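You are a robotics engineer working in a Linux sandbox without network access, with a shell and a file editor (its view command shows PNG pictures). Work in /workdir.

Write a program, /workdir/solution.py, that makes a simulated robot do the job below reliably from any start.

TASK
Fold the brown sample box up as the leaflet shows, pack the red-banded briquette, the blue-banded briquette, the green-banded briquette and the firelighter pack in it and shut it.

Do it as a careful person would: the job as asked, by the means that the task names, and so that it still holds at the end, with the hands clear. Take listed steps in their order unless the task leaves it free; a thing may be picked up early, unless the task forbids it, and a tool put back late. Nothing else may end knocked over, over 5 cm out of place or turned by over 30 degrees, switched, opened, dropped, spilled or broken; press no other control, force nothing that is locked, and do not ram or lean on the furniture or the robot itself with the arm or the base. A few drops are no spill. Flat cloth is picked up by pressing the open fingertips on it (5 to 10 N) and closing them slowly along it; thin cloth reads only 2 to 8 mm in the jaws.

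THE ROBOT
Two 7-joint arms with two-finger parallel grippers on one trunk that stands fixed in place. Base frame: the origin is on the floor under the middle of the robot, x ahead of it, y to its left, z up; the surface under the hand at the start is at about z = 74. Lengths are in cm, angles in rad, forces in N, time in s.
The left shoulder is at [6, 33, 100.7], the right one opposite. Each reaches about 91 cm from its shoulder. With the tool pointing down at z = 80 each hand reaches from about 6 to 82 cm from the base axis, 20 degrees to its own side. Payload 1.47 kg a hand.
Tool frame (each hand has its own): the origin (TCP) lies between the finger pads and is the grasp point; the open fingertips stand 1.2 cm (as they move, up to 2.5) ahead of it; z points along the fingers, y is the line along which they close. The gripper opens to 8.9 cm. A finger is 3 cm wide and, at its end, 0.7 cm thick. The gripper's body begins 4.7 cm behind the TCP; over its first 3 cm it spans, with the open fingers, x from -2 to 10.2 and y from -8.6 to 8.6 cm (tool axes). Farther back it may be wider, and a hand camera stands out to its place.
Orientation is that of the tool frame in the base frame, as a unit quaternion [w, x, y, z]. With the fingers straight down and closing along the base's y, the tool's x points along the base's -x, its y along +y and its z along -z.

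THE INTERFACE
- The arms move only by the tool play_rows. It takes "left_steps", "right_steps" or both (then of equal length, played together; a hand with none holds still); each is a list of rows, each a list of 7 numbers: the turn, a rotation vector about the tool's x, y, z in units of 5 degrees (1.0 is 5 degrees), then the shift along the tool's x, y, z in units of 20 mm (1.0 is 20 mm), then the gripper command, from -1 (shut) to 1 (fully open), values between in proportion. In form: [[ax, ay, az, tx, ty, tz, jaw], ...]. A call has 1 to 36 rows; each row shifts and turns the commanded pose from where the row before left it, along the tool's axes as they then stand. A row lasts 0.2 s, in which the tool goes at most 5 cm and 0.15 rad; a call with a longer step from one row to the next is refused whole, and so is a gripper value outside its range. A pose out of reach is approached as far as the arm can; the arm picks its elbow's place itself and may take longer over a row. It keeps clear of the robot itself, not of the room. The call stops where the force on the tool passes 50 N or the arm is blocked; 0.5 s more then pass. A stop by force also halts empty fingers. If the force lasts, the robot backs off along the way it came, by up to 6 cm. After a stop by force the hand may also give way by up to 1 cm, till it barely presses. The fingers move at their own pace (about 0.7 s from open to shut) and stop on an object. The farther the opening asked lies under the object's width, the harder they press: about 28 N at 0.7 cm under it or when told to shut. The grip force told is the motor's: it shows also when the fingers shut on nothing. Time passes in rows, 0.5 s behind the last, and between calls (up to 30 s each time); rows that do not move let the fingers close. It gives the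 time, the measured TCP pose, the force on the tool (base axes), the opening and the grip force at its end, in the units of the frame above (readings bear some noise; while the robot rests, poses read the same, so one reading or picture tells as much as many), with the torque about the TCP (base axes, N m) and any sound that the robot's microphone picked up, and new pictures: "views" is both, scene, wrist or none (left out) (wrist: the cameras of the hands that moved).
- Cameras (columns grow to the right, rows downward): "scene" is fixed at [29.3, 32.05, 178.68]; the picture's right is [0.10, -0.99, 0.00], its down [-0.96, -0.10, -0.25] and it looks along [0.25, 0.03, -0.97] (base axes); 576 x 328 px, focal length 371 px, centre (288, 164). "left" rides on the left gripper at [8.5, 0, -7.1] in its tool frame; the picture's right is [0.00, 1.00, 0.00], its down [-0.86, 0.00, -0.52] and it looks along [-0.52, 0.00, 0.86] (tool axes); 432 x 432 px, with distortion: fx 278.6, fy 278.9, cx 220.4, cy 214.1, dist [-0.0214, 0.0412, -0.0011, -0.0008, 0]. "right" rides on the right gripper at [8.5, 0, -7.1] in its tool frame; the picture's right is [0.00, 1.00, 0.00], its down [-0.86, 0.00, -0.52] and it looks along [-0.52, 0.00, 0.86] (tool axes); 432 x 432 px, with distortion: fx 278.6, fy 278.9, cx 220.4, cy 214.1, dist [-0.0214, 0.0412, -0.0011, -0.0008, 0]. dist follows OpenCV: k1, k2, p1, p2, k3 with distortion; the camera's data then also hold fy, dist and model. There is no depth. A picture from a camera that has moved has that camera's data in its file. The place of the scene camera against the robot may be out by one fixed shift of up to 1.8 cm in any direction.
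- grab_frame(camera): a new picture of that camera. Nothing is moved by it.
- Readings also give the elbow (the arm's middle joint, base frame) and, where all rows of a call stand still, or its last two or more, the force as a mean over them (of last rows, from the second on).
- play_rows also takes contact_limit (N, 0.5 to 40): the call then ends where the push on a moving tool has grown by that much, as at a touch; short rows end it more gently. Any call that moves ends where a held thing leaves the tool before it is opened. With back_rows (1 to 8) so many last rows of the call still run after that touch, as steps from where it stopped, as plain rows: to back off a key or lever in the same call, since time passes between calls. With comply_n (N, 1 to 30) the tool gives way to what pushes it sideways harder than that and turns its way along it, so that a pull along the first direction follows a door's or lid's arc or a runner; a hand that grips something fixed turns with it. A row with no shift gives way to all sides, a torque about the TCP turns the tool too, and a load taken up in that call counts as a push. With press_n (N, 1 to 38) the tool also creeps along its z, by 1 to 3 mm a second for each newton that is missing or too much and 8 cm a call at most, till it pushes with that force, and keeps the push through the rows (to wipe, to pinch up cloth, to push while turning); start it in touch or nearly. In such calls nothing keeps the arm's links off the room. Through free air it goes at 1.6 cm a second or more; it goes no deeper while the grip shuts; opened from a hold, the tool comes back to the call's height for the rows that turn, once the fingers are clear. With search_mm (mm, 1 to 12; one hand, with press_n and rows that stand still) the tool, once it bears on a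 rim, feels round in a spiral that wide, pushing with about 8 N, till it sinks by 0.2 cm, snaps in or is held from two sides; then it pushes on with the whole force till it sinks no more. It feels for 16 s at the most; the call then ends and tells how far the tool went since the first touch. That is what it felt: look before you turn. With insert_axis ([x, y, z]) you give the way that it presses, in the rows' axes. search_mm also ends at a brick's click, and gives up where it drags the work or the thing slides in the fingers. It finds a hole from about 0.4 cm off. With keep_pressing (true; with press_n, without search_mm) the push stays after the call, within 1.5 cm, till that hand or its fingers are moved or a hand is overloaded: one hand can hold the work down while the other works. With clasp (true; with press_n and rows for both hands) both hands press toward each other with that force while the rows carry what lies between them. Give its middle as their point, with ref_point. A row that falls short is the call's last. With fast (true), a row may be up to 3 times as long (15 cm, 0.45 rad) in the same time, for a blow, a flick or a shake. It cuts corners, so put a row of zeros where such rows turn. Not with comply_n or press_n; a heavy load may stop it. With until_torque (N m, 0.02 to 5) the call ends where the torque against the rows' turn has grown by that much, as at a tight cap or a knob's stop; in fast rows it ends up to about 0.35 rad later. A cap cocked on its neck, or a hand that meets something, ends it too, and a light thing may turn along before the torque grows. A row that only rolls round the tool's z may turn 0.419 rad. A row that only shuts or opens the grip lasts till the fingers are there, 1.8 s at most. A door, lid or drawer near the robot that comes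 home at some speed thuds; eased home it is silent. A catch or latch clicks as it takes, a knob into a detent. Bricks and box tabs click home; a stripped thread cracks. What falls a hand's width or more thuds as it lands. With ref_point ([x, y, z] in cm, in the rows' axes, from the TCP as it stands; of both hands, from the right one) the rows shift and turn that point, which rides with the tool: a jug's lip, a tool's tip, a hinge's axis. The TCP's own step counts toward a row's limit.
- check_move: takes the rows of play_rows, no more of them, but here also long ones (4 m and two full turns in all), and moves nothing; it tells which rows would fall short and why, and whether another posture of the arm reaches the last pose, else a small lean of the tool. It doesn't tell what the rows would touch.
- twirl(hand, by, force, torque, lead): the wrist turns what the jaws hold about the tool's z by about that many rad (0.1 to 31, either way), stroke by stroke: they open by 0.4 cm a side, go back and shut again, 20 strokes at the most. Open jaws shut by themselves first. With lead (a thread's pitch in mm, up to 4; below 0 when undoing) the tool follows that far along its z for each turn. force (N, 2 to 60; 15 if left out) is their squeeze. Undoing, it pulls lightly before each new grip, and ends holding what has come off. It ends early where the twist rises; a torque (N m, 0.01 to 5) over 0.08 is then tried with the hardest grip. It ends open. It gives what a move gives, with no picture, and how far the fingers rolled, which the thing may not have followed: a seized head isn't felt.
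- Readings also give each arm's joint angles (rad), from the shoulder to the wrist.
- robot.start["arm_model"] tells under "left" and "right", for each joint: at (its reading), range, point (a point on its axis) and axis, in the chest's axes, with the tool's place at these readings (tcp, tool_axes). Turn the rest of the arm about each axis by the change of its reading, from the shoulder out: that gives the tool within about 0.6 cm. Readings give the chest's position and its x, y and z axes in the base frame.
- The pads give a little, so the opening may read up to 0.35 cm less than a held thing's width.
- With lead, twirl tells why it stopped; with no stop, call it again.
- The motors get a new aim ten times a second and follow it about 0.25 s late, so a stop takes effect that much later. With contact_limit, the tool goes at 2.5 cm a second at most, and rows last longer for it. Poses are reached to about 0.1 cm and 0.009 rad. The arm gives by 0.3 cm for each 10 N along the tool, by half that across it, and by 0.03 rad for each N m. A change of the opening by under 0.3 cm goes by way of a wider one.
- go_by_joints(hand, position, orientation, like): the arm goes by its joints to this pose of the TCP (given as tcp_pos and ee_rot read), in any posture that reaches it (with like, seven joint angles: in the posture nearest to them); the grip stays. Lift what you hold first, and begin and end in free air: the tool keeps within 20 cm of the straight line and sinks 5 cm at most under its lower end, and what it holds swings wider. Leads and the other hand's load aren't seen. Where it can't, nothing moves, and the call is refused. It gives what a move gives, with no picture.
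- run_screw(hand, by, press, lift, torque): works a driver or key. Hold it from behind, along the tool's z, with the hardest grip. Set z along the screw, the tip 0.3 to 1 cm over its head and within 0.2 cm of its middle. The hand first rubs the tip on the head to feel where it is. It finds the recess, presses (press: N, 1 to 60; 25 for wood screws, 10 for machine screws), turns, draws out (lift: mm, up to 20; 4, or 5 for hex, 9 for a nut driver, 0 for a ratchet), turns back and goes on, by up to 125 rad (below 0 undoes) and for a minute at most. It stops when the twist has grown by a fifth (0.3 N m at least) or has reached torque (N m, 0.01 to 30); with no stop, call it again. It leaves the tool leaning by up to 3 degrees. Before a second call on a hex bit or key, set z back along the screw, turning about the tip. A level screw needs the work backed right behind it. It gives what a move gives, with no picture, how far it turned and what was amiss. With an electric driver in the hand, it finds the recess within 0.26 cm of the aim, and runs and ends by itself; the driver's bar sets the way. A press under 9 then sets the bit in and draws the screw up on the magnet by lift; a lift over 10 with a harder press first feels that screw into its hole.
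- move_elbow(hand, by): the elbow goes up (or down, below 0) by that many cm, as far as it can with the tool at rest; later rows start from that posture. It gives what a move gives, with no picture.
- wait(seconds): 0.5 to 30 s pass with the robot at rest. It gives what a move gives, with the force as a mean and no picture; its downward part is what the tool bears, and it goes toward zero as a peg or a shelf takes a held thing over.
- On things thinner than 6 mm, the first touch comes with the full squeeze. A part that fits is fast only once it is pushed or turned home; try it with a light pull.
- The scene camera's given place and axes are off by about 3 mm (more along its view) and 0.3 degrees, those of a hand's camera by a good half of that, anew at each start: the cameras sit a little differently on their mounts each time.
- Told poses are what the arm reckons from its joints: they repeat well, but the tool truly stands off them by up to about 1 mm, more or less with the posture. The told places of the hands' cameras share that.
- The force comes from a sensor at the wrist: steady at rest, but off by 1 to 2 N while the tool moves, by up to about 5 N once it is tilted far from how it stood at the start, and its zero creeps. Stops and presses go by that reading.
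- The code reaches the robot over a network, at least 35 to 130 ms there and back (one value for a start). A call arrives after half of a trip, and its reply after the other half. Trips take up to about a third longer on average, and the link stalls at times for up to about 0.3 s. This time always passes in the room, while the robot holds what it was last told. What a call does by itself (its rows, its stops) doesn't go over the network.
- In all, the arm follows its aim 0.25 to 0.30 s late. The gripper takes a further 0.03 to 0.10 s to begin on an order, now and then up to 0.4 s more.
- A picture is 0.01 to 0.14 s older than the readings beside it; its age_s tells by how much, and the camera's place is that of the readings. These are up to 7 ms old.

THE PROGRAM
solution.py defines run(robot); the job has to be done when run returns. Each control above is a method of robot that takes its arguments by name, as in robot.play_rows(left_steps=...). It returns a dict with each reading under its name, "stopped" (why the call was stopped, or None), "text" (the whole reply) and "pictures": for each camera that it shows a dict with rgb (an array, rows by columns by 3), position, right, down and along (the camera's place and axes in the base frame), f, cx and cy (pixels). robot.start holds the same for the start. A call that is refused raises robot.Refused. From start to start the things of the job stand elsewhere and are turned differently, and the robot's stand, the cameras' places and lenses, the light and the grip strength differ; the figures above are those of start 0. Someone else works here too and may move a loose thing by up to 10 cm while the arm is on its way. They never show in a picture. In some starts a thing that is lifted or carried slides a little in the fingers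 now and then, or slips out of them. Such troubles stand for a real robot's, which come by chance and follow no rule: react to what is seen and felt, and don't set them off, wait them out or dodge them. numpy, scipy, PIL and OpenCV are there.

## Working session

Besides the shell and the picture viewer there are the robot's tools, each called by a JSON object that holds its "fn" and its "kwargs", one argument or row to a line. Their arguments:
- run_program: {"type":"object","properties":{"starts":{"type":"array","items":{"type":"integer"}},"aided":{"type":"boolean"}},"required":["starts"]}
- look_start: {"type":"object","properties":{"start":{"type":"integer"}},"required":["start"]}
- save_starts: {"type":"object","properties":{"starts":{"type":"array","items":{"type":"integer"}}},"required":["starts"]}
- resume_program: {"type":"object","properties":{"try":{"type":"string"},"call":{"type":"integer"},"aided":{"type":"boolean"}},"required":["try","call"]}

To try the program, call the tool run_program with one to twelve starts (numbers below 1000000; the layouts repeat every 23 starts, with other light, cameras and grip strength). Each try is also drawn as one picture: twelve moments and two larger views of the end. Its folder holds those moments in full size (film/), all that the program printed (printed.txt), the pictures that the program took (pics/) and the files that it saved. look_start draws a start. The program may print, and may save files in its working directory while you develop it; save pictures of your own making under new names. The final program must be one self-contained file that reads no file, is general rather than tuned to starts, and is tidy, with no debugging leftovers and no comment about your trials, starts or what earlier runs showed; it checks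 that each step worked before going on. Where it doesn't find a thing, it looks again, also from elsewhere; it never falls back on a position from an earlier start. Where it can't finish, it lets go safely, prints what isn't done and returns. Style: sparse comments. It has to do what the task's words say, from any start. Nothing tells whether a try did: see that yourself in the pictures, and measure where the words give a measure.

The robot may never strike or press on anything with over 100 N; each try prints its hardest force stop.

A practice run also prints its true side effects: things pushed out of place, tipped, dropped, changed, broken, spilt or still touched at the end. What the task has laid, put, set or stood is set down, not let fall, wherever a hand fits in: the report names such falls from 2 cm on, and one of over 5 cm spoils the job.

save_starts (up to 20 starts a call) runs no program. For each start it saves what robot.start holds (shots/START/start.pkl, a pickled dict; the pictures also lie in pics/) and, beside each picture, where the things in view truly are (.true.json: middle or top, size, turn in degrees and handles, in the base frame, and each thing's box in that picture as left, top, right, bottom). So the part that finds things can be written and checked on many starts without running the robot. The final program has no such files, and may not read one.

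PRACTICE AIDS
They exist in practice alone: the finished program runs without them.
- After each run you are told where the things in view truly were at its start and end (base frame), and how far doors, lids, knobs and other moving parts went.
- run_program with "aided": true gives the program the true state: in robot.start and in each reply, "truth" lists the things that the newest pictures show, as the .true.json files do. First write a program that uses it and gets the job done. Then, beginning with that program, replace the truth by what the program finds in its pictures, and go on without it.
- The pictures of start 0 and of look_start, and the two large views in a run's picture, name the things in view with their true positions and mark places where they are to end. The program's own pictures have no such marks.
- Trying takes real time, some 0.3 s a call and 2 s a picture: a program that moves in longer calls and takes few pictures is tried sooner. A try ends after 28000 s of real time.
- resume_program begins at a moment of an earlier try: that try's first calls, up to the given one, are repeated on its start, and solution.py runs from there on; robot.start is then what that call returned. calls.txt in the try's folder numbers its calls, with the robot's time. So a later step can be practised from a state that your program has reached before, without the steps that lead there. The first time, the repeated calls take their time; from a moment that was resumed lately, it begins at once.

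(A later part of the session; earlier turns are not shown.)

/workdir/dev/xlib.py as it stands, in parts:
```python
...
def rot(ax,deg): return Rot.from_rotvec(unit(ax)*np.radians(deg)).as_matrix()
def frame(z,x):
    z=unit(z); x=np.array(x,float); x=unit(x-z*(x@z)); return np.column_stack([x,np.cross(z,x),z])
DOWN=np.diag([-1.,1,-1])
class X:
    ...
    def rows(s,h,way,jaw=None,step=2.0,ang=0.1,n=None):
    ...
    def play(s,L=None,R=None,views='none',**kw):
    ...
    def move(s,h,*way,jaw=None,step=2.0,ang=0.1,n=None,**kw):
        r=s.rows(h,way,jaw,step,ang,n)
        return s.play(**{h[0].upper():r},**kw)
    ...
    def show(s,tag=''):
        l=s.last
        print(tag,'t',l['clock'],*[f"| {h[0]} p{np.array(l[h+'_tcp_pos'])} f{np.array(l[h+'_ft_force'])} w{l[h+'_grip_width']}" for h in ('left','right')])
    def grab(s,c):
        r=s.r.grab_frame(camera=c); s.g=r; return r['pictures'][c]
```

{"fn": "run_program", "kwargs": {
  "starts": [0],
  "aided": true
}}

```text
start 0: the program ran to its end; ended at 16 s after 9 calls; force stops 0; side effects: none; picture: runs/003_start0/film.png
truly, at the start (base frame, cm): brown sample box middle [54.4, 17.7, 74.1], turned -95.0 degrees; red-banded briquette middle [46.5, 36.4, 75.7], turned -24.0 degrees; brown sample box inside top [54.5, 17.6, 74.3], turned -95.0 degrees; blue-banded briquette middle [53.5, 46.6, 75.7], turned -35.0 degrees; green-banded briquette middle [66.3, 36.1, 75.7], turned -9.0 degrees; firelighter pack middle [70.2, 46.2, 75.3], turned -40.0 degrees; brown sample box right front ear middle [43.3, 6.0, 74.1], turned to -0.0 degrees (shut 90.0, open 0.0); brown sample box right side middle [53.2, 5.1, 74.1], turned to 0.0 degrees (shut 90.0, open 0.0); brown sample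 box front wall middle [44.5, 18.5, 74.1], turned to -0.0 degrees (shut 90.0, open 0.0); brown sample box wall top middle [41.7, 18.8, 74.1], turned to -0.0 degrees (shut 90.0, open 0.0); brown sample box inner wall middle [39.0, 19.0, 74.1], turned to -0.0 degrees (shut 90.0, open 0.0); brown sample box right back ear middle [63.0, 4.2, 74.1], turned to 0.0 degrees (shut 90.0, open 0.0); brown sample box back wall middle [64.2, 16.8, 74.1], turned to -0.0 degrees (shut 90.0, open 0.0); brown sample box left front ear middle [45.5, 31.1, 74.1], turned to -0.0 degrees (shut 90.0, open 0.0); brown sample box right lid wing middle [72.8, 4.4, 74.1], turned to 0.0 degrees (shut 90.0, open 0.0); brown sample box left side middle [55.5, 30.2, 74.1], turned to 0.0 degrees (shut 90.0, open 0.0)
truly, at the end (base frame, cm): brown sample box middle [54.4, 17.7, 74.1], turned -95.0 degrees; red-banded briquette middle [46.5, 36.4, 75.7], turned -24.0 degrees; brown sample box inside top [54.5, 17.6, 74.3], turned -95.0 degrees; blue-banded briquette middle [53.5, 46.6, 75.7], turned -35.0 degrees; green-banded briquette middle [66.3, 36.1, 75.7], turned -9.0 degrees; firelighter pack middle [70.2, 46.2, 75.3], turned -40.0 degrees; brown sample box back wall middle [64.2, 16.8, 74.1], turned to -0.0 degrees (shut 90.0, open 0.0); brown sample box front wall middle [44.5, 18.5, 74.1], turned to -0.0 degrees (shut 90.0, open 0.0); brown sample box right side middle [53.2, 5.1, 74.1], turned to 0.0 degrees (shut 90.0, open 0.0); brown sample box left side middle [55.5, 30.2, 74.1], turned to 0.0 degrees (shut 90.0, open 0.0); brown sample box right back ear middle [63.0, 4.2, 74.1], turned to 0.0 degrees (shut 90.0, open 0.0); brown sample box wall top middle [41.7, 18.8, 74.1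], turned to -0.0 degrees (shut 90.0, open 0.0); brown sample box left back ear middle [65.3, 29.3, 74.1], turned to 0.0 degrees (shut 90.0, open 0.0); brown sample box lid middle [73.5, 15.9, 74.1], turned to -0.0 degrees (shut 90.0, open 0.0); brown sample box right front ear middle [43.3, 6.0, 74.1], turned to -0.0 degrees (shut 90.0, open 0.0); brown sample box inner wall middle [39.0, 19.0, 74.1], turned to -0.0 degrees (shut 90.0, open 0.0)
truly, parts that move: brown sample box right front ear turns from 90 (shut) to 0 (open) degrees: -0 at the start, -0 to -0 on the way, -0 at the end; brown sample box right side turns from 90 (shut) to 0 (open) degrees: 0 at the start, 0 to 0 on the way, 0 at the end; brown sample box front wall turns from 90 (shut) to 0 (open) degrees: -0 at the start, -0 to -0 on the way, -0 at the end; brown sample box wall top turns from 90 (shut) to 0 (open) degrees: -0 at the start, -0 to -0 on the way, -0 at the end; brown sample box inner wall turns from 90 (shut) to 0 (open) degrees: -0 at the start, -0 to -0 on the way, -0 at the end; brown sample box right back ear turns from 90 (shut) to 0 (open) degrees: 0 at the start, 0 to 0 on the way, 0 at the end; brown sample box back wall turns from 90 (shut) to 0 (open) degrees: -0 at the start, -0 to -0 on the way, -0 at the end; brown sample box left front ear turns from 90 (shut) to 0 (open) degrees: -0 at the start, -0 to -0 on the way, -0 at the end
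[74.0, 77.5]}, {'name': 'brown sample box inside', 'top': [54.5, 17.6, 74.3], 'size': [17.6, 11.1], 'yaw': -95.0}, {'name': 'blue-banded briquette', 'centre': [53.5, 46.6, 75.7], 'size': [9.5, 3.5, 3.5], 'yaw': -35.0, 'tilt': 0, 'foot_top_z': [74.0, 77.5]}, {'name': 'green-banded briquette', 'centre': [66.3, 36.1, 75.7], 'size': [9.5, 3.5, 3.5], 'yaw': -9.0, 'tilt': 0, 'foot_top_z': [74.0, 77.5]}, {'name': 'firelighter pack', 'centre': [70.2, 46.2, 75.3], 'size': [9.0, 3.6, 2.6], 'yaw': -40.0, 'tilt': 0, 'foot_top_z': [74.0, 76.6]}, {'name': 'brown sample box back wall', 'centre': [64.2, 16.8, 74.1], 'moves': 'turns', 'axis': [-0.09, -1.0, 0.0], 'pivot': [61.7, 17.0, 74.1], 'now': -0.0, 'shut_open': [90.0, 0.0]}, {'name': 'brown sample box front wall', 'centre': [44.5, 18.5, 74.1], 'moves': 'turns', 'axis': [0.09, 1.0, 0.0], 'pivot': [47.0, 18.3, 74.1], 'now': -0.0, 'shut_open': [90.0, 0.0]}, {'name': 'brown sample box right side', 'centre': [53.2, 5.1, 74.1], 'moves': 'turns', 'axis': [-1.0, 0.09, 0.0], 'pivot': [53.5, 7.5, 74.1], 'now': 0.0, 'shut_open': [90.0, 0.0]}, {'name': 'brown sample box left side', 'centre': [55.5, 30.2, 74.1], 'moves': 'turns', 'axis': [1.0, -0.09, 0.0], 'pivot': [55.3, 27.8, 74.1], 'now': 0.0, 'shut_open': [90.0, 0.0]}, {'name': 'brown sample box right back ear', 'centre': [63.0, 4.2, 74.1], 'handles': [[65.1, 4.5, 74.1]], 'moves': 'turns', 'axis': [-0.09, -1.0, 0.0], 'pivot': [60.3, 4.4, 74.1], 'now': 0.0, 'shut_open': [90.0, 0.0]}, {'name': 'brown sample box wall top', 'centre': [41.7, 18.8, 74.1], 'moves': 'turns', 'axis': [0.09, 1.0, 0.0], 'pivot': [42.1, 18.8, 74.1], 'now': -0.0, 'shut_open': [90.0, 0.0]}, {'name': 'brown sample box left back ear', 'centre': [65.3, 29.3, 74.1], 'handles': [[67.3, 28.2, 74.1]], 'moves': 'turns', 'axis': [-0.09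, -1.0, 0.0], 'pivot': [62.5, 29.6, 74.1], 'now': 0.0, 'shut_open': [90.0, 0.0]}, {'name': 'brown sample box lid', 'centre': [73.5, 15.9, 74.1], 'moves': 'turns', 'axis': [-0.09, -1.0, 0.0], 'pivot': [66.6, 16.6, 74.1], 'now': -0.0, 'shut_open': [90.0, 0.0]}, {'name': 'brown sample box right front ear', 'centre': [43.3, 6.0, 74.1], 'handles': [[41.1, 6.6, 74.1]], 'moves': 'turns', 'axis': [0.09, 1.0, 0.0], 'pivot': [46.2, 5.7, 74.1], 'now': -0.0, 'shut_open': [90.0, 0.0]}, {'name': 'brown sample box inner wall', 'centre': [39.0, 19.0, 74.1], 'handles': [[37.4, 19.2, 74.1]], 'moves': 'turns', 'axis': [0.09, 1.0, 0.0], 'pivot': [41.4, 18.8, 74.1], 'now': -0.0, 'shut_open': [90.0, 0.0]}]
```

```bash
cd /workdir; ls -R runs/003_start0; cut -c1-600 runs/003_start0/printed.txt; cat runs/003_start0/calls.txt | cut -c1-200
```

```text
runs/003_start0:
calls.txt
film
film.png
pics
printed.txt
solution.py

runs/003_start0/film:
00_0s.png
01_0s.png
02_7s.png
03_7s.png
04_7s.png
05_12s.png
06_12s.png
07_16s.png
08_16s.png
09_16s.png
10_16s.png
11_16s.png

runs/003_start0/pics:
000_left.json
000_left.png
000_right.json
000_right.png
000_scene.json
000_scene.png
001_left.json
001_left.png
002_left.json
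002_left.png
003_left.json
003_left.png
004_left.json
004_left.png
006_left.json
006_left.png
008_right.json
008_right.png
010_right.json
010_right.png
011_right.json
011_right.png
011_scene.json
011_scene.png
dict_keys(['stopped', 'text', 'clock', 'left_tcp_pos', 'left_ee_rot', 'left_ft_force', 'left_moment', 'left_grip_width', 'left_grip_force', 'left_joint angles', 'left_elbow', 'right_tcp_pos', 'right_ee_rot', 'right_ft_force', 'right_moment', 'right_grip_width', 'right_grip_force', 'right_joint angles', 'right_elbow', 'chest position', 'chest axes', 'truth', 'pictures', 'arm_model'])
[{'name': 'brown sample box', 'centre': [54.4, 17.7, 74.1], 'size': [20.3, 14.8, 0.3], 'yaw': -95.0, 'tilt': 0, 'foot_top_z': [74.0, 74.3]}, {'name': 'red-banded briquette', 'centre': [46.5, 36.4, 75.7], 'size': [9.5, 3.5, 3.5], 'yaw': -24.0, 'tilt': 0, 'foot_top_z': [74.0, 77.5]}, {'name': 'brown sample box inside', 'top': [54.5, 17.6, 74.3], 'size': [17.6, 11.1], 'yaw': -95.0}, {'name': 'blue-banded briquette', 'centre': [53.5, 46.6, 75.7], 'size': [9.5, 3.5, 3.5], 'yaw': -35.0, 'tilt': 0, 'foot_top_z': [74.0, 77.5]}, {'name': 'green-banded briquette', 'centre': [66.3, 36.1, 75.7], 'size': [
 t 1.7 | l p[ 52.01  49.93 106.09] f[ 0.3 -0.2  0. ] w8.89 | r p[45.97  5.03 97.77] f[ 0.1  0.  -0.1] w8.89
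clock: 1.7
left_tcp_pos: [52.01, 49.93, 106.09]
left_ee_rot: [0.217, 0.001, 0.976, 0.001]
left_ft_force: [0.3, -0.2, 0.0]
left_moment: [0.03, 0.05, -0.02]
left_grip_width: 8.89
left_grip_force: 0.0
left_joint angles: [-0.976, -0.297, 0.503, 2.173, 0.436, 0.873, 2.454]
left_elbow: [5.8, 28.11, 130.09]
right_tcp_pos: [45.97, 5.03, 97.77]
right_ee_rot: [0.0, -0.001, 1.0, 0.0]
right_ft_force: [0.1, 0.0, -0.1]
right_moment: [-0.01, 0.01, 0.0]
right_grip_width: 8.89
right_grip_force: 0.0
right_joint angles: [0.688, 0.271, 0.082, 1.67, -0.023, 1.203, -2.367]
right_elbow: [15.59, -24.51, 127.51]
left joints allow a turn about the tool's z of: [5.76, -1.047]
chest position: [-0.02, -0.02, 100.69]
chest axes: [[1.0, -0.0001, 0.0001], [0.0001, 1.0, 0.0001], [-0.0001, -0.0001, 1.0]]
dict_keys(['stopped', 'text', 'clock', 'left_tcp_pos', 'left_ee_rot', 'left_ft_force', 'left_moment', 'left_grip_width', 'left_grip_force', 'left_joint angles', 'left_elbow', 'right_tcp_pos', 'right_ee_rot', 'right_ft_force', 'right_moment', 'right_grip_width', 'right_grip_force', 'right_joint angles', 'right_elbow', "left joints allow a turn about the tool's z of", 'chest position', 'chest axes', 'truth', 'pictures'])
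 t 3.5 | l p[ 68.05  56.98 101.85] f[-0.1 -0.3 -0.5] w8.89 | r p[45.98  5.04 97.76] f[ 0.  -0.3 -0.1] w8.89
 t 5.0 | l p[ 68.    42.1  101.97] f[-0.1 -0.1 -0.3] w8.89 | r p[45.97  5.04 97.76] f[-0.1  0.   0. ] w8.89
 t 6.6 | l p[64.05 56.92 92.16] f[ 0.2 -0.2  0.2] w8.89 | r p[45.98  5.01 97.77] f[-0.1 -0.2  0.1] w8.89
 t 8.8 | l p[63.99 42.19 91.89] f[-0.1  0.3  0.1] w8.89 | r p[45.97  5.04 97.77] f[-0.1  0.2 -0.2] w8.89
 t 12.5 | l p[ 44.94  50.05 104.09] f[ 0.1 -0.3 -0.1] w8.89 | r p[ 53.51  14.09 102.45] f[ 0.   0.  -0.4] w8.89
 t 14.4 | l p[ 44.97  50.04 104.08] f[ 0.4 -0.1 -0.1] w8.89 | r p[43.97 17.9  88.05] f[-0.3  0.2 -0.3] w8.89
 t 16.0 | l p[ 45.03  50.04 104.07] f[ 0.2 -0.2  0.2] w8.89 | r p[56.34 17.27 89.  ] f[ 0.1  0.2 -0.3] w8.89
[{'name': 'brown sample box', 'centre': [54.4, 17.7, 74.1], 'size': [20.3, 14.8, 0.3], 'yaw': -95.0, 'tilt': 0, 'foot_top_z': [74.0, 74.3]}, {'name': 'red-banded briquette', 'centre': [46.5, 36.4, 75.7], 'size': [9.5, 3.5, 3.5], 'yaw': -24.0, 'tilt': 0, 'foot_top_z': [74.0, 77.5]}, {'name': 'brown sample box inside', 'top': [54.5, 17.6, 74.3], 'size': [17.6, 11.1], 'yaw': -95.0}, {'name': 'blue-banded briquette', 'centre': [53.5, 46.6, 75.7], 'size': [9.5, 3.5, 3.5], 'yaw': -35.0, 'tilt': 0, 'foot_top_z': [74.0, 77.5]}, {'name': 'green-banded briquette', 'centre': [66.3, 36.1, 75.7], 'size': [
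1 1.7 s play_rows
2 3.5 s play_rows
3 5.0 s play_rows
4 6.6 s play_rows
5 8.8 s play_rows
6 10.8 s play_rows
7 12.5 s play_rows
8 14.4 s play_rows
9 16.0 s play_rows
```

```bash
cd /workdir; cat > dev/mont.py <<'E'
import sys
from PIL import Image
# mont.py out cols scale [rot] files...
out,cols,sc=sys.argv[1],int(sys.argv[2]),float(sys.argv[3]); f=sys.argv[4:]; rot=0
if f[0]=='rot': rot=180; f=f[1:]
ims=[Image.open(a).convert('RGB') for a in f]
ims=[(i.rotate(rot) if 'scene' not in a else i).resize((int(i.width*sc),int(i.height*sc)),Image.LANCZOS) for i,a in zip(ims,f)]
w=max(i.width for i in ims);h=max(i.height for i in ims)
W=Image.new('RGB',(w*cols,h*((len(ims)+cols-1)//cols)))
for k,i in enumerate(ims): W.paste(i,((k%cols)*w,(k//cols)*h))
W.save(out)
E
P=runs/003_start0/pics; python3 dev/mont.py tmp/a.png 2 2 rot $P/001_left.png $P/002_left.png $P/003_left.png $P/004_left.png; python3 dev/mont.py tmp/b.png 3 1.3 rot $P/008_right.png $P/010_right.png $P/011_right.png
```

```text
(no output)
```

View /workdir/tmp/a.png

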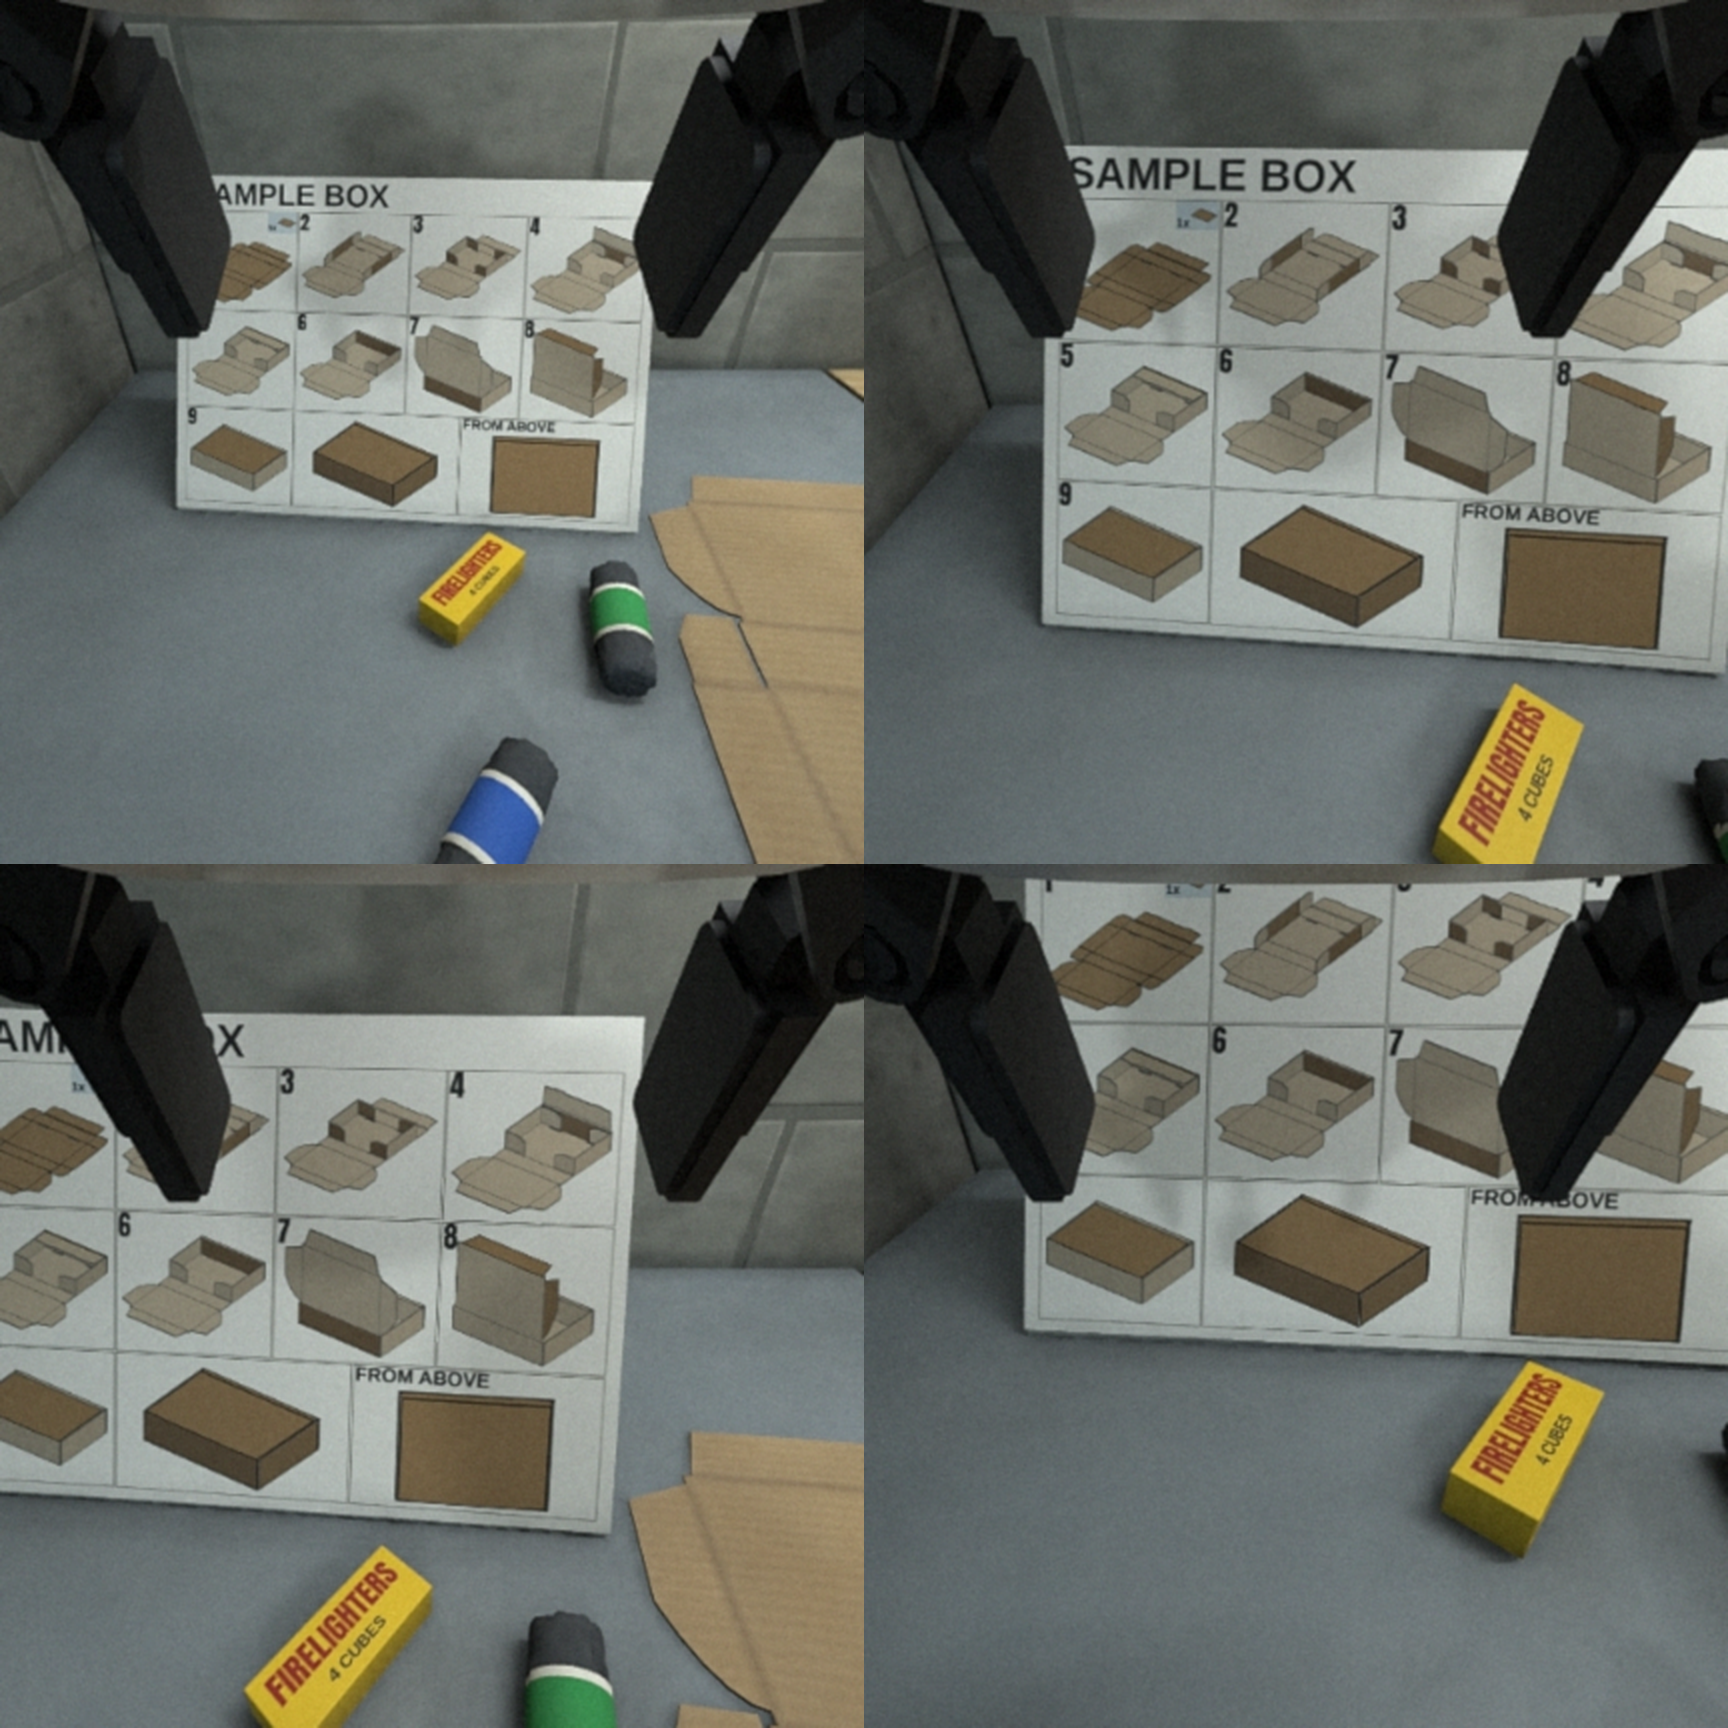

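View /workdir/tmp/b.png

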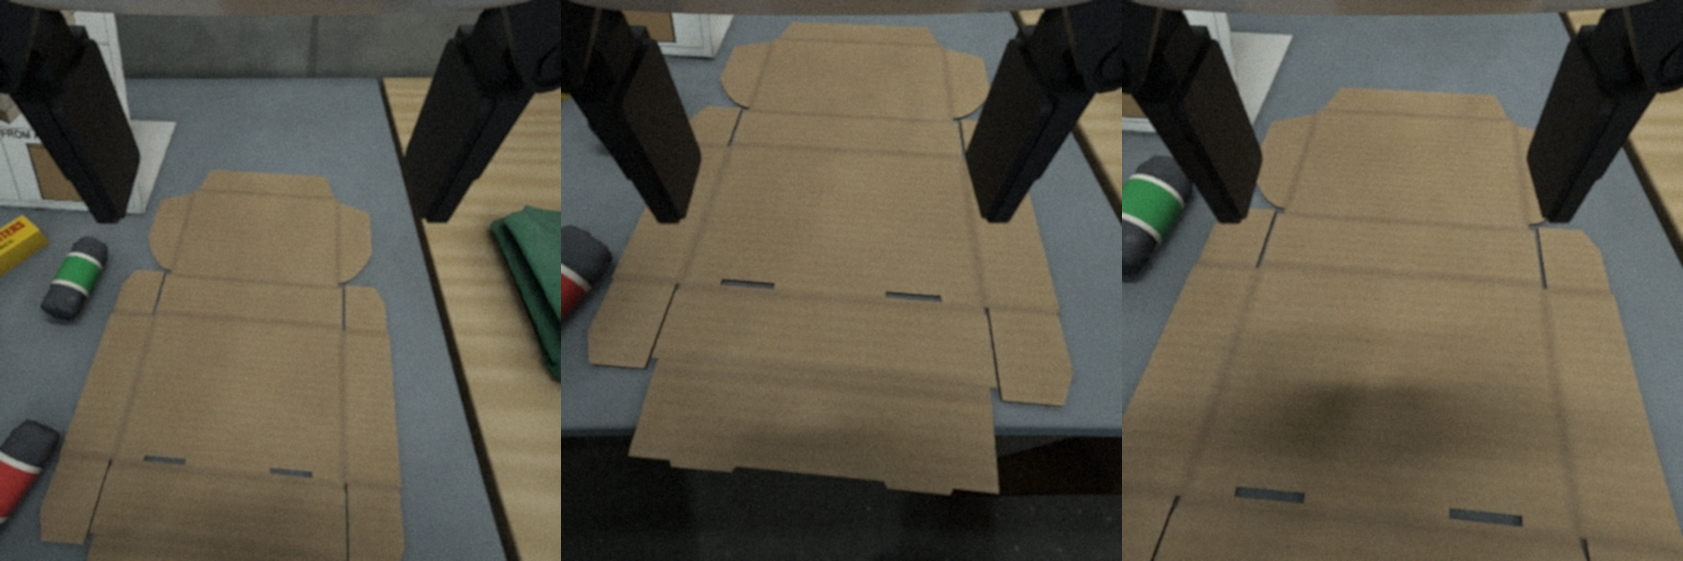

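```bash
cd /workdir; cat >> dev/xlib.py <<'E'
SH={'right front ear':'RFE','left front ear':'LFE','right back ear':'RBE','left back ear':'LBE','right side':'RS','left side':'LS','front wall':'FW','wall top':'WT','inner wall':'IW','back wall':'BW','lid':'LID','lid flap':'FLAP','left lid wing':'LW','right lid wing':'RW'}
def tr(rep,tag=''):
    T={t['name']:t for t in rep.get('truth',[])}
    o=[]
    b=T.get('brown sample box')
    if b: o.append(f"box{b['centre']} y{b['yaw']} t{b['tilt']}")
    for k,v in SH.items():
        t=T.get('brown sample box '+k)
        if t: o.append(f"{v}={t['now']:.0f}")
    print('   ',tag,' '.join(o)); return T
class Box:
    def __init__(s,c,yaw):
        s.c=np.array([c[0],c[1],74.]); s.R=rot([0,0,1],yaw)
    def P(s,u,v,z): return s.c+s.R@np.array([u,v,z],float)
    def D(s,*d): return s.R@np.array(d,float)
    def F(s,z,x): return frame(s.D(*z),s.D(*x))
    def inv(s,p): return s.R.T@(np.array(p)-s.c)
def tbox(rep):
    b=[t for t in rep['truth'] if t['name']=='brown sample box'][0]; return Box(b['centre'],b['yaw'])
E
cat > dev/e2.py <<'E'
def run(robot):
    x=X(robot); B=tbox(robot.start)
    # gripper pictures: right camera looks at left gripper
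    Rr=frame([0.45,0.75,-0.5],[0,0,1])
    x.move('right',([42,8,99],None),step=4)
    x.move('left',([45,32,100],DOWN),step=4)
    Rr=frame([0,1,0.25],[0,0,1])
    print(robot.check_move(right_steps=x.rows('right',[([45,8,100],Rr)]))['text'])
    x.move('right',([45,8,100],Rr),step=4,ang=0.14,views='wrist'); x.show()
    x.move('left',([45,32,100],DOWN),jaw=-1,n=5); x.grab('right'); x.show()
    x.move('left',([45,32,100],rot([0,0,1],-90)@DOWN),ang=0.14); x.grab('right'); x.show()
    x.move('left',([45,32,100],None),jaw=0,n=5); x.grab('right'); x.show()
    x.move('left',([45,32,100],None),jaw=1,n=5); x.grab('right'); x.show()
    for j in [0.5,0,-0.5,-0.8,-0.9,-0.95,-1]:
        x.play(L=[[0,0,0,0,0,0,j]]*4); print(j,x.last['left_grip_width'],x.last['left_grip_force'])
    for i in range(4):
        x.play(L=[[0,0,0,0,0,0,-1]]); x.show('zero')
    for i in range(4):
        x.play(L=[[0,0,0,0,0,2,-1]]); x.show('dn')
        x.play(L=[[0,0,0,0,0,-2,-1]]); x.show('up')
    tr(x.last)
    print(x.last['text'])
E
cat dev/xlib.py dev/e2.py > solution.py
```

```text
(no output)
```

{"fn": "run_program", "kwargs": {
  "starts": [0],
  "aided": true
}}

```text
start 0: the program ran to its end; ended at 38 s after 31 calls; force stops 0; side effects: none; picture: runs/004_start0/film.png
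truly, at the start (base frame, cm): brown sample box middle [54.4, 17.7, 74.1], turned -95.0 degrees; red-banded briquette middle [46.5, 36.4, 75.7], turned -24.0 degrees; brown sample box inside top [54.5, 17.6, 74.3], turned -95.0 degrees; blue-banded briquette middle [53.5, 46.6, 75.7], turned -35.0 degrees; green-banded briquette middle [66.3, 36.1, 75.7], turned -9.0 degrees; firelighter pack middle [70.2, 46.2, 75.3], turned -40.0 degrees; brown sample box right front ear middle [43.3, 6.0, 74.1], turned to -0.0 degrees (shut 90.0, open 0.0); brown sample box right side middle [53.2, 5.1, 74.1], turned to 0.0 degrees (shut 90.0, open 0.0); brown sample box front wall middle [44.5, 18.5, 74.1], turned to -0.0 degrees (shut 90.0, open 0.0); brown sample box wall top middle [41.7, 18.8, 74.1], turned to -0.0 degrees (shut 90.0, open 0.0); brown sample box inner wall middle [39.0, 19.0, 74.1], turned to -0.0 degrees (shut 90.0, open 0.0); brown sample box right back ear middle [63.0, 4.2, 74.1], turned to 0.0 degrees (shut 90.0, open 0.0); brown sample box back wall middle [64.2, 16.8, 74.1], turned to -0.0 degrees (shut 90.0, open 0.0); brown sample box left front ear middle [45.5, 31.1, 74.1], turned to -0.0 degrees (shut 90.0, open 0.0); brown sample box right lid wing middle [72.8, 4.4, 74.1], turned to 0.0 degrees (shut 90.0, open 0.0); brown sample box left side middle [55.5, 30.2, 74.1], turned to 0.0 degrees (shut 90.0, open 0.0)
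truly, at the end (base frame, cm): brown sample box middle [54.4, 17.7, 74.1], turned -95.0 degrees; red-banded briquette middle [46.5, 36.4, 75.7], turned -24.0 degrees; brown sample box inside top [54.5, 17.6, 74.3], turned -95.0 degrees; blue-banded briquette middle [53.5, 46.6, 75.7], turned -35.0 degrees; green-banded briquette middle [66.3, 36.1, 75.7], turned -9.0 degrees; firelighter pack middle [70.2, 46.2, 75.3], turned -40.0 degrees; brown sample box left front ear middle [45.5, 31.1, 74.1], turned to -0.0 degrees (shut 90.0, open 0.0); brown sample box right front ear middle [43.3, 6.0, 74.1], turned to -0.0 degrees (shut 90.0, open 0.0); brown sample box right side middle [53.2, 5.1, 74.1], turned to 0.0 degrees (shut 90.0, open 0.0); brown sample box front wall middle [44.5, 18.5, 74.1], turned to -0.0 degrees (shut 90.0, open 0.0); brown sample box left side middle [55.5, 30.2, 74.1], turned to 0.0 degrees (shut 90.0, open 0.0); brown sample box wall top middle [41.7, 18.8, 74.1], turned to -0.0 degrees (shut 90.0, open 0.0); brown sample box inner wall middle [39.0, 19.0, 74.1], turned to -0.0 degrees (shut 90.0, open 0.0); brown sample box right back ear middle [63.0, 4.2, 74.1], turned to 0.0 degrees (shut 90.0, open 0.0); brown sample box left back ear middle [65.3, 29.3, 74.1], turned to 0.0 degrees (shut 90.0, open 0.0); brown sample box back wall middle [64.2, 16.8, 74.1], turned to -0.0 degrees (shut 90.0, open 0.0)
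truly, parts that move: brown sample box right front ear turns from 90 (shut) to 0 (open) degrees: -0 at the start, -0 to -0 on the way, -0 at the end; brown sample box right side turns from 90 (shut) to 0 (open) degrees: 0 at the start, 0 to 0 on the way, 0 at the end; brown sample box front wall turns from 90 (shut) to 0 (open) degrees: -0 at the start, -0 to -0 on the way, -0 at the end; brown sample box wall top turns from 90 (shut) to 0 (open) degrees: -0 at the start, -0 to -0 on the way, -0 at the end; brown sample box inner wall turns from 90 (shut) to 0 (open) degrees: -0 at the start, -0 to -0 on the way, -0 at the end; brown sample box right back ear turns from 90 (shut) to 0 (open) degrees: 0 at the start, 0 to 0 on the way, 0 at the end; brown sample box back wall turns from 90 (shut) to 0 (open) degrees: -0 at the start, -0 to -0 on the way, -0 at the end; brown sample box left front ear turns from 90 (shut) to 0 (open) degrees: -0 at the start, -0 to -0 on the way, -0 at the end
t 14.8 | l p[ 45.02  31.95 100.  ] f[ 0.3 -0.5  0. ] w4.39 | r p[ 45.     8.03 100.  ] f[ 0.5 -0.1  0.2] w8.89
 t 16.9 | l p[45.02 32.02 99.99] f[ 0.1 -0.1  0. ] w8.89 | r p[ 45.     8.03 100.  ] f[ 0.3 -0.1  0.2] w8.89
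0.5 6.7 0.1
0 4.46 0.0
-0.5 2.2 0.0
-0.8 0.79 0.2
-0.9 0.36 0.2
-0.95 0.36 0.1
-1 0.0 22.3
zero t 28.9 | l p[45.02 32.02 99.99] f[ 0.4 -0.2  0. ] w0.0 | r p[ 45.     8.03 100.  ] f[ 0.5 -0.1  0. ] w8.89
zero t 29.7 | l p[45.02 32.02 99.99] f[ 0.1 -0.2 -0.2] w0.0 | r p[ 45.     8.03 100.  ] f[ 0.5 -0.2 -0.1] w8.89
zero t 30.5 | l p[45.02 32.02 99.99] f[ 0.2 -0.2 -0.2] w0.0 | r p[ 45.     8.03 100.  ] f[ 0.3 -0.1  0. ] w8.89
zero t 31.3 | l p[45.02 32.02 99.99] f[ 0.2 -0.1 -0.2] w0.0 | r p[ 45.     8.03 100.  ] f[ 0.5  0.  -0.1] w8.89
dn t 32.3 | l p[45.05 32.07 95.95] f[ 0.   0.  -0.3] w0.0 | r p[ 45.     8.03 100.  ] f[0.4 0.  0.4] w8.89
up t 33.1 | l p[45.01 32.04 99.9 ] f[ 0.1 -0.1 -0.5] w0.0 | r p[ 45.     8.04 100.  ] f[ 0.2 -0.2  0.2] w8.89
dn t 34.0 | l p[45.07 32.02 95.97] f[ 0.3 -0.3 -0.1] w0.0 | r p[ 45.01   8.03 100.  ] f[0.6 0.1 0. ] w8.89
up t 34.8 | l p[44.99 32.07 99.95] f[ 0.2 -0.5 -0.2] w0.0 | r p[ 45.     8.04 100.  ] f[ 0.4  0.  -0.1] w8.89
dn t 35.7 | l p[45.03 32.01 95.98] f[ 0.1 -0.1  0. ] w0.0 | r p[ 44.99   8.03 100.  ] f[ 0.6 -0.2  0.2] w8.89
up t 36.5 | l p[44.99 32.06 99.93] f[ 0.2 -0.1 -0.4] w0.0 | r p[ 45.01   8.04 100.  ] f[ 0.5 -0.1  0. ] w8.89
dn t 37.3 | l p[45.05 32.   95.95] f[-0.1 -0.1 -0.2] w0.0 | r p[ 44.99   8.03 100.  ] f[ 0.4 -0.2  0.2] w8.89
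up t 38.1 | l p[45.02 32.06 99.93] f[ 0.2 -0.2 -0.4] w0.0 | r p[ 45.01   8.04 100.  ] f[ 0.5 -0.1  0.3] w8.89
     box[54.4, 17.7, 74.1] y-95.0 t0 RFE=-0 LFE=-0 RBE=0 LBE=0 RS=0 LS=0 FW=-0 WT=-0 IW=-0 BW=-0
clock: 38.1
left_tcp_pos: [45.02, 32.06, 99.93]
left_ee_rot: [0.001, 0.708, 0.706, 0.002]
left_ft_force: [0.2, -0.2, -0.4]
left_moment: [0.03, 0.04, -0.01]
left_grip_width: 0.0
left_grip_force: 22.6
left_joint angles: [-0.62, -0.349, 0.572, 2.241, 0.199, 1.201, 1.419]
left_elbow: [2.91, 27.3, 129.72]
right_tcp_pos: [45.01, 8.04, 100.0]
right_ee_rot: [0.558, -0.435, -0.435, -0.557]
right_ft_force: [0.5, -0.1, 0.3]
right_moment: [-0.04, -0.01, 0.05]
right_grip_width: 8.89
right_grip_force: 0.1
right_joint angles: [0.202, 0.36, 0.218, 2.265, 2.005, 1.529, -2.693]
right_elbow: [20.59, -28.78, 126.3]
left joints allow a turn about the tool's z of: [4.712, -2.443]
chest position: [-0.01, -0.01, 100.69]
chest axes: [[1.0, 0.0, 0.0], [0.0, 1.0, 0.0], [0.0, 0.0, 1.0]]
```

```bash
cd /workdir; head -12 runs/004_start0/printed.txt | cut -c1-300; ls runs/004_start0/pics/*.png; P=runs/004_start0/pics; python3 dev/mont.py tmp/a.png 3 1.3 rot $(ls $P/*right.png | tail -n +2)
```

```text
every row is in reach
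 t 7.3 | l p[ 44.99  31.91 100.06] f[ 0.  -0.2 -0.1] w8.89 | r p[ 45.06   7.98 100.01] f[ 0.2 -0.4  0.2] w8.89
 t 9.5 | l p[ 44.97  32.09 100.05] f[-0.1 -0.2 -0.2] w0.0 | r p[ 45.     8.03 100.  ] f[ 0.3 -0.1  0.1] w8.89
 t 12.6 | l p[ 45.02  31.97 100.04] f[ 0.4 -0.1  0.2] w0.0 | r p[ 45.     8.04 100.  ] f[0.4 0.  0.2] w8.89
 t 14.8 | l p[ 45.02  31.95 100.  ] f[ 0.3 -0.5  0. ] w4.39 | r p[ 45.     8.03 100.  ] f[ 0.5 -0.1  0.2] w8.89
 t 16.9 | l p[45.02 32.02 99.99] f[ 0.1 -0.1  0. ] w8.89 | r p[ 45.     8.03 100.  ] f[ 0.3 -0.1  0.2] w8.89
0.5 6.7 0.1
0 4.46 0.0
-0.5 2.2 0.0
-0.8 0.79 0.2
-0.9 0.36 0.2
-0.95 0.36 0.1
runs/004_start0/pics/000_left.png
runs/004_start0/pics/000_right.png
runs/004_start0/pics/000_scene.png
runs/004_start0/pics/004_right.png
runs/004_start0/pics/007_right.png
runs/004_start0/pics/010_right.png
runs/004_start0/pics/012_right.png
runs/004_start0/pics/014_right.png
```

View /workdir/tmp/a.png

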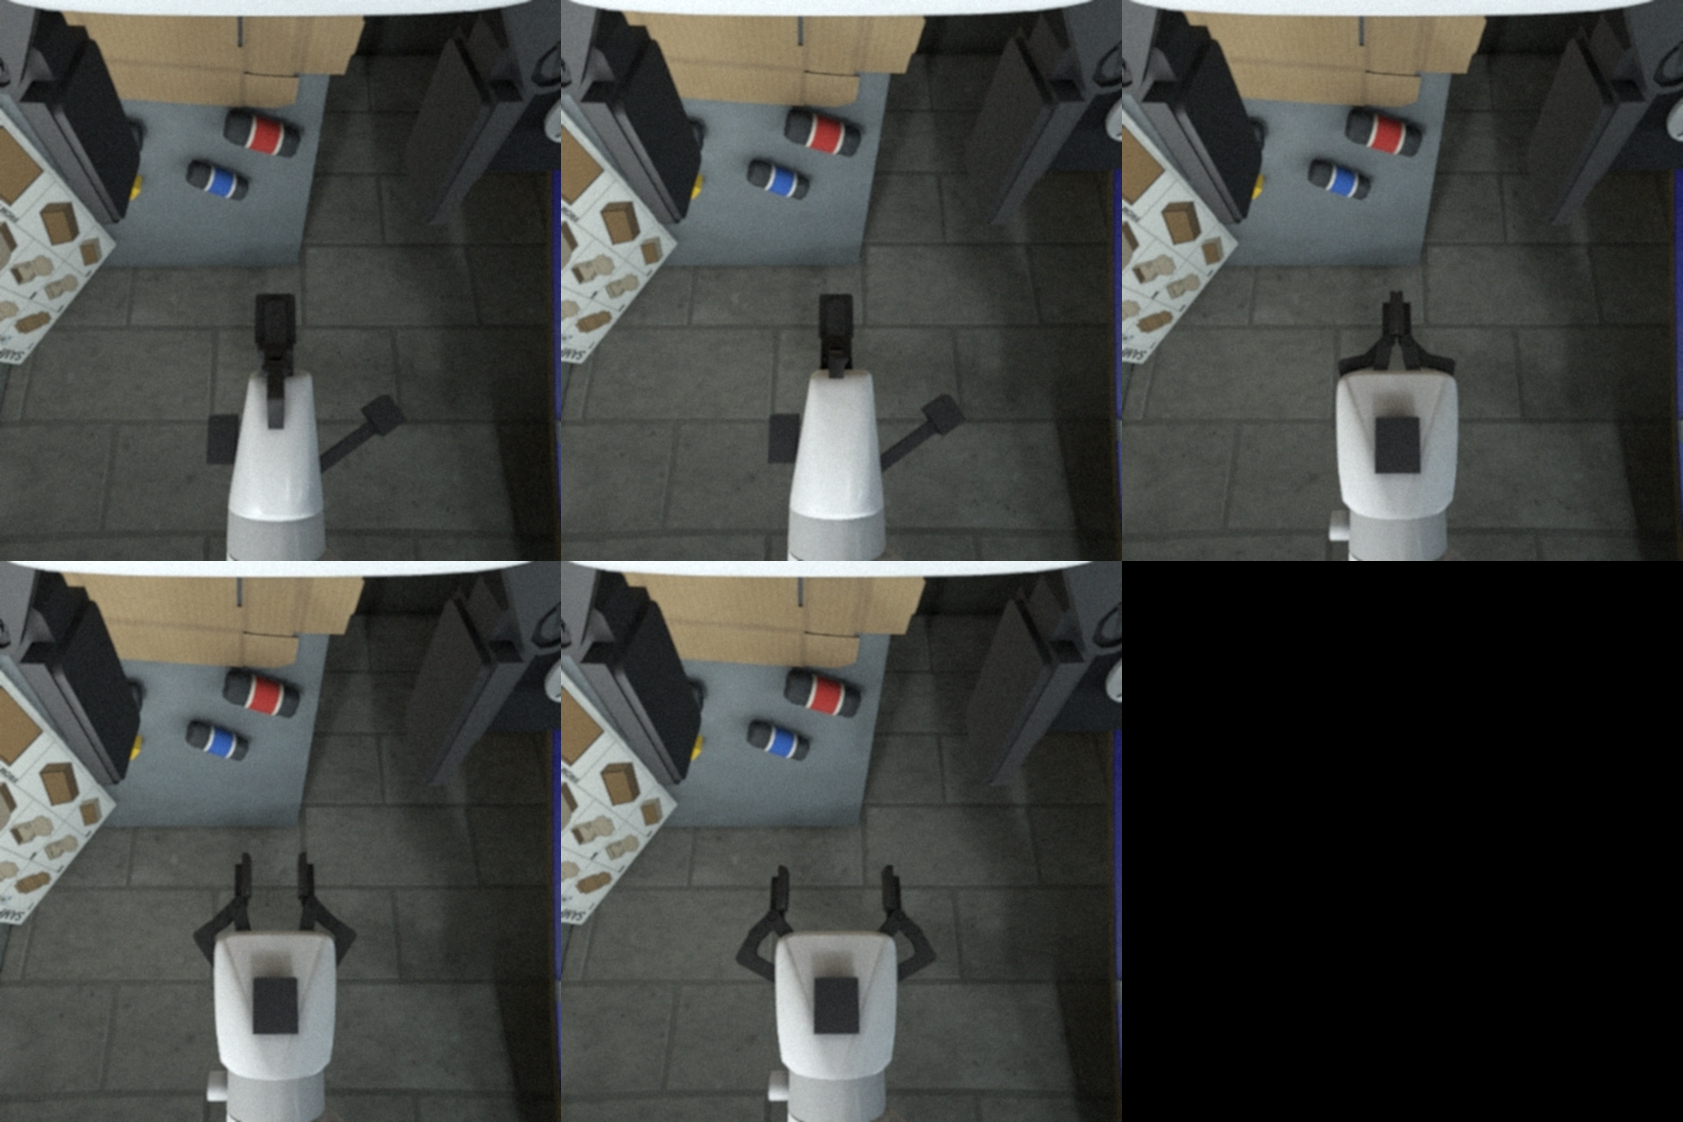

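```bash
cd /workdir; cat > dev/cam.py <<'E'
import numpy as np, cv2, json
def load(path):
    c=json.load(open(path[:-4]+'.json')); c['rgb']=cv2.imread(path)[:,:,::-1].copy(); return c
def proj(c,P):
    P=np.asarray(P,float); d=P-np.array(c['position']); z=d@np.array(c['along']); x=d@np.array(c['right'])/z; y=d@np.array(c['down'])/z
    if 'dist' in c:
        k1,k2,p1,p2,k3=c['dist']; r=x*x+y*y; g=1+k1*r+k2*r*r+k3*r**3
        x,y=x*g+2*p1*x*y+p2*(r+2*x*x), y*g+p1*(r+2*y*y)+2*p2*x*y
    return np.stack([c['f']*x+c['cx'],c.get('fy',c['f'])*y+c['cy']],-1)
def rect(c,o,a,b,ra,rb,s,grid=1,gain=1):
    A,Bb=np.meshgrid(np.arange(ra[0],ra[1],1/s),np.arange(rb[0],rb[1],1/s))
    uv=proj(c,np.array(o)+A[...,None]*np.array(a)+Bb[...,None]*np.array(b)).astype(np.float32)
    im=cv2.remap(c['rgb'],uv[...,0]-.5,uv[...,1]-.5,cv2.INTER_CUBIC)
    im=np.clip(im*float(gain),0,255).astype(np.uint8)
    if grid:
        ov=im.copy()
        for t in range(int(np.ceil(ra[0])),int(ra[1])+1,grid):
            X=int((t-ra[0])*s); cv2.line(ov,(X,0),(X,im.shape[0]),(255,255,0) if t%5==0 else (0,255,255),1)
        for t in range(int(np.ceil(rb[0])),int(rb[1])+1,grid):
            Y=int((t-rb[0])*s); cv2.line(ov,(0,Y),(im.shape[1],Y),(255,255,0) if t%5==0 else (0,255,255),1)
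        im=cv2.addWeighted(im,.75,ov,.25,0)
        for t in range(int(np.ceil(ra[0]/5))*5,int(ra[1])+1,5): cv2.putText(im,str(t),(int((t-ra[0])*s),12),0,.5,(255,0,0),1)
        for t in range(int(np.ceil(rb[0]/5))*5,int(rb[1])+1,5): cv2.putText(im,str(t),(0,int((t-rb[0])*s)),0,.5,(255,0,0),1)
    return im
E
python3 - <<'E'
import sys; sys.path.insert(0,'dev')
from cam import *
P='runs/004_start0/pics/'
o=[45.02,32,100]
ims=[rect(load(P+f),o,[-1,0,0],[0,0,-1],r,(-17,4),30,gain=2) for f,r in [('007_right.png',(-7,12)),('010_right.png',(-7,7)),('014_right.png',(-10,10))]]
cv2.imwrite('tmp/a.png',np.hstack(ims)[:,:,::-1])
E
```

```text
(no output)
```

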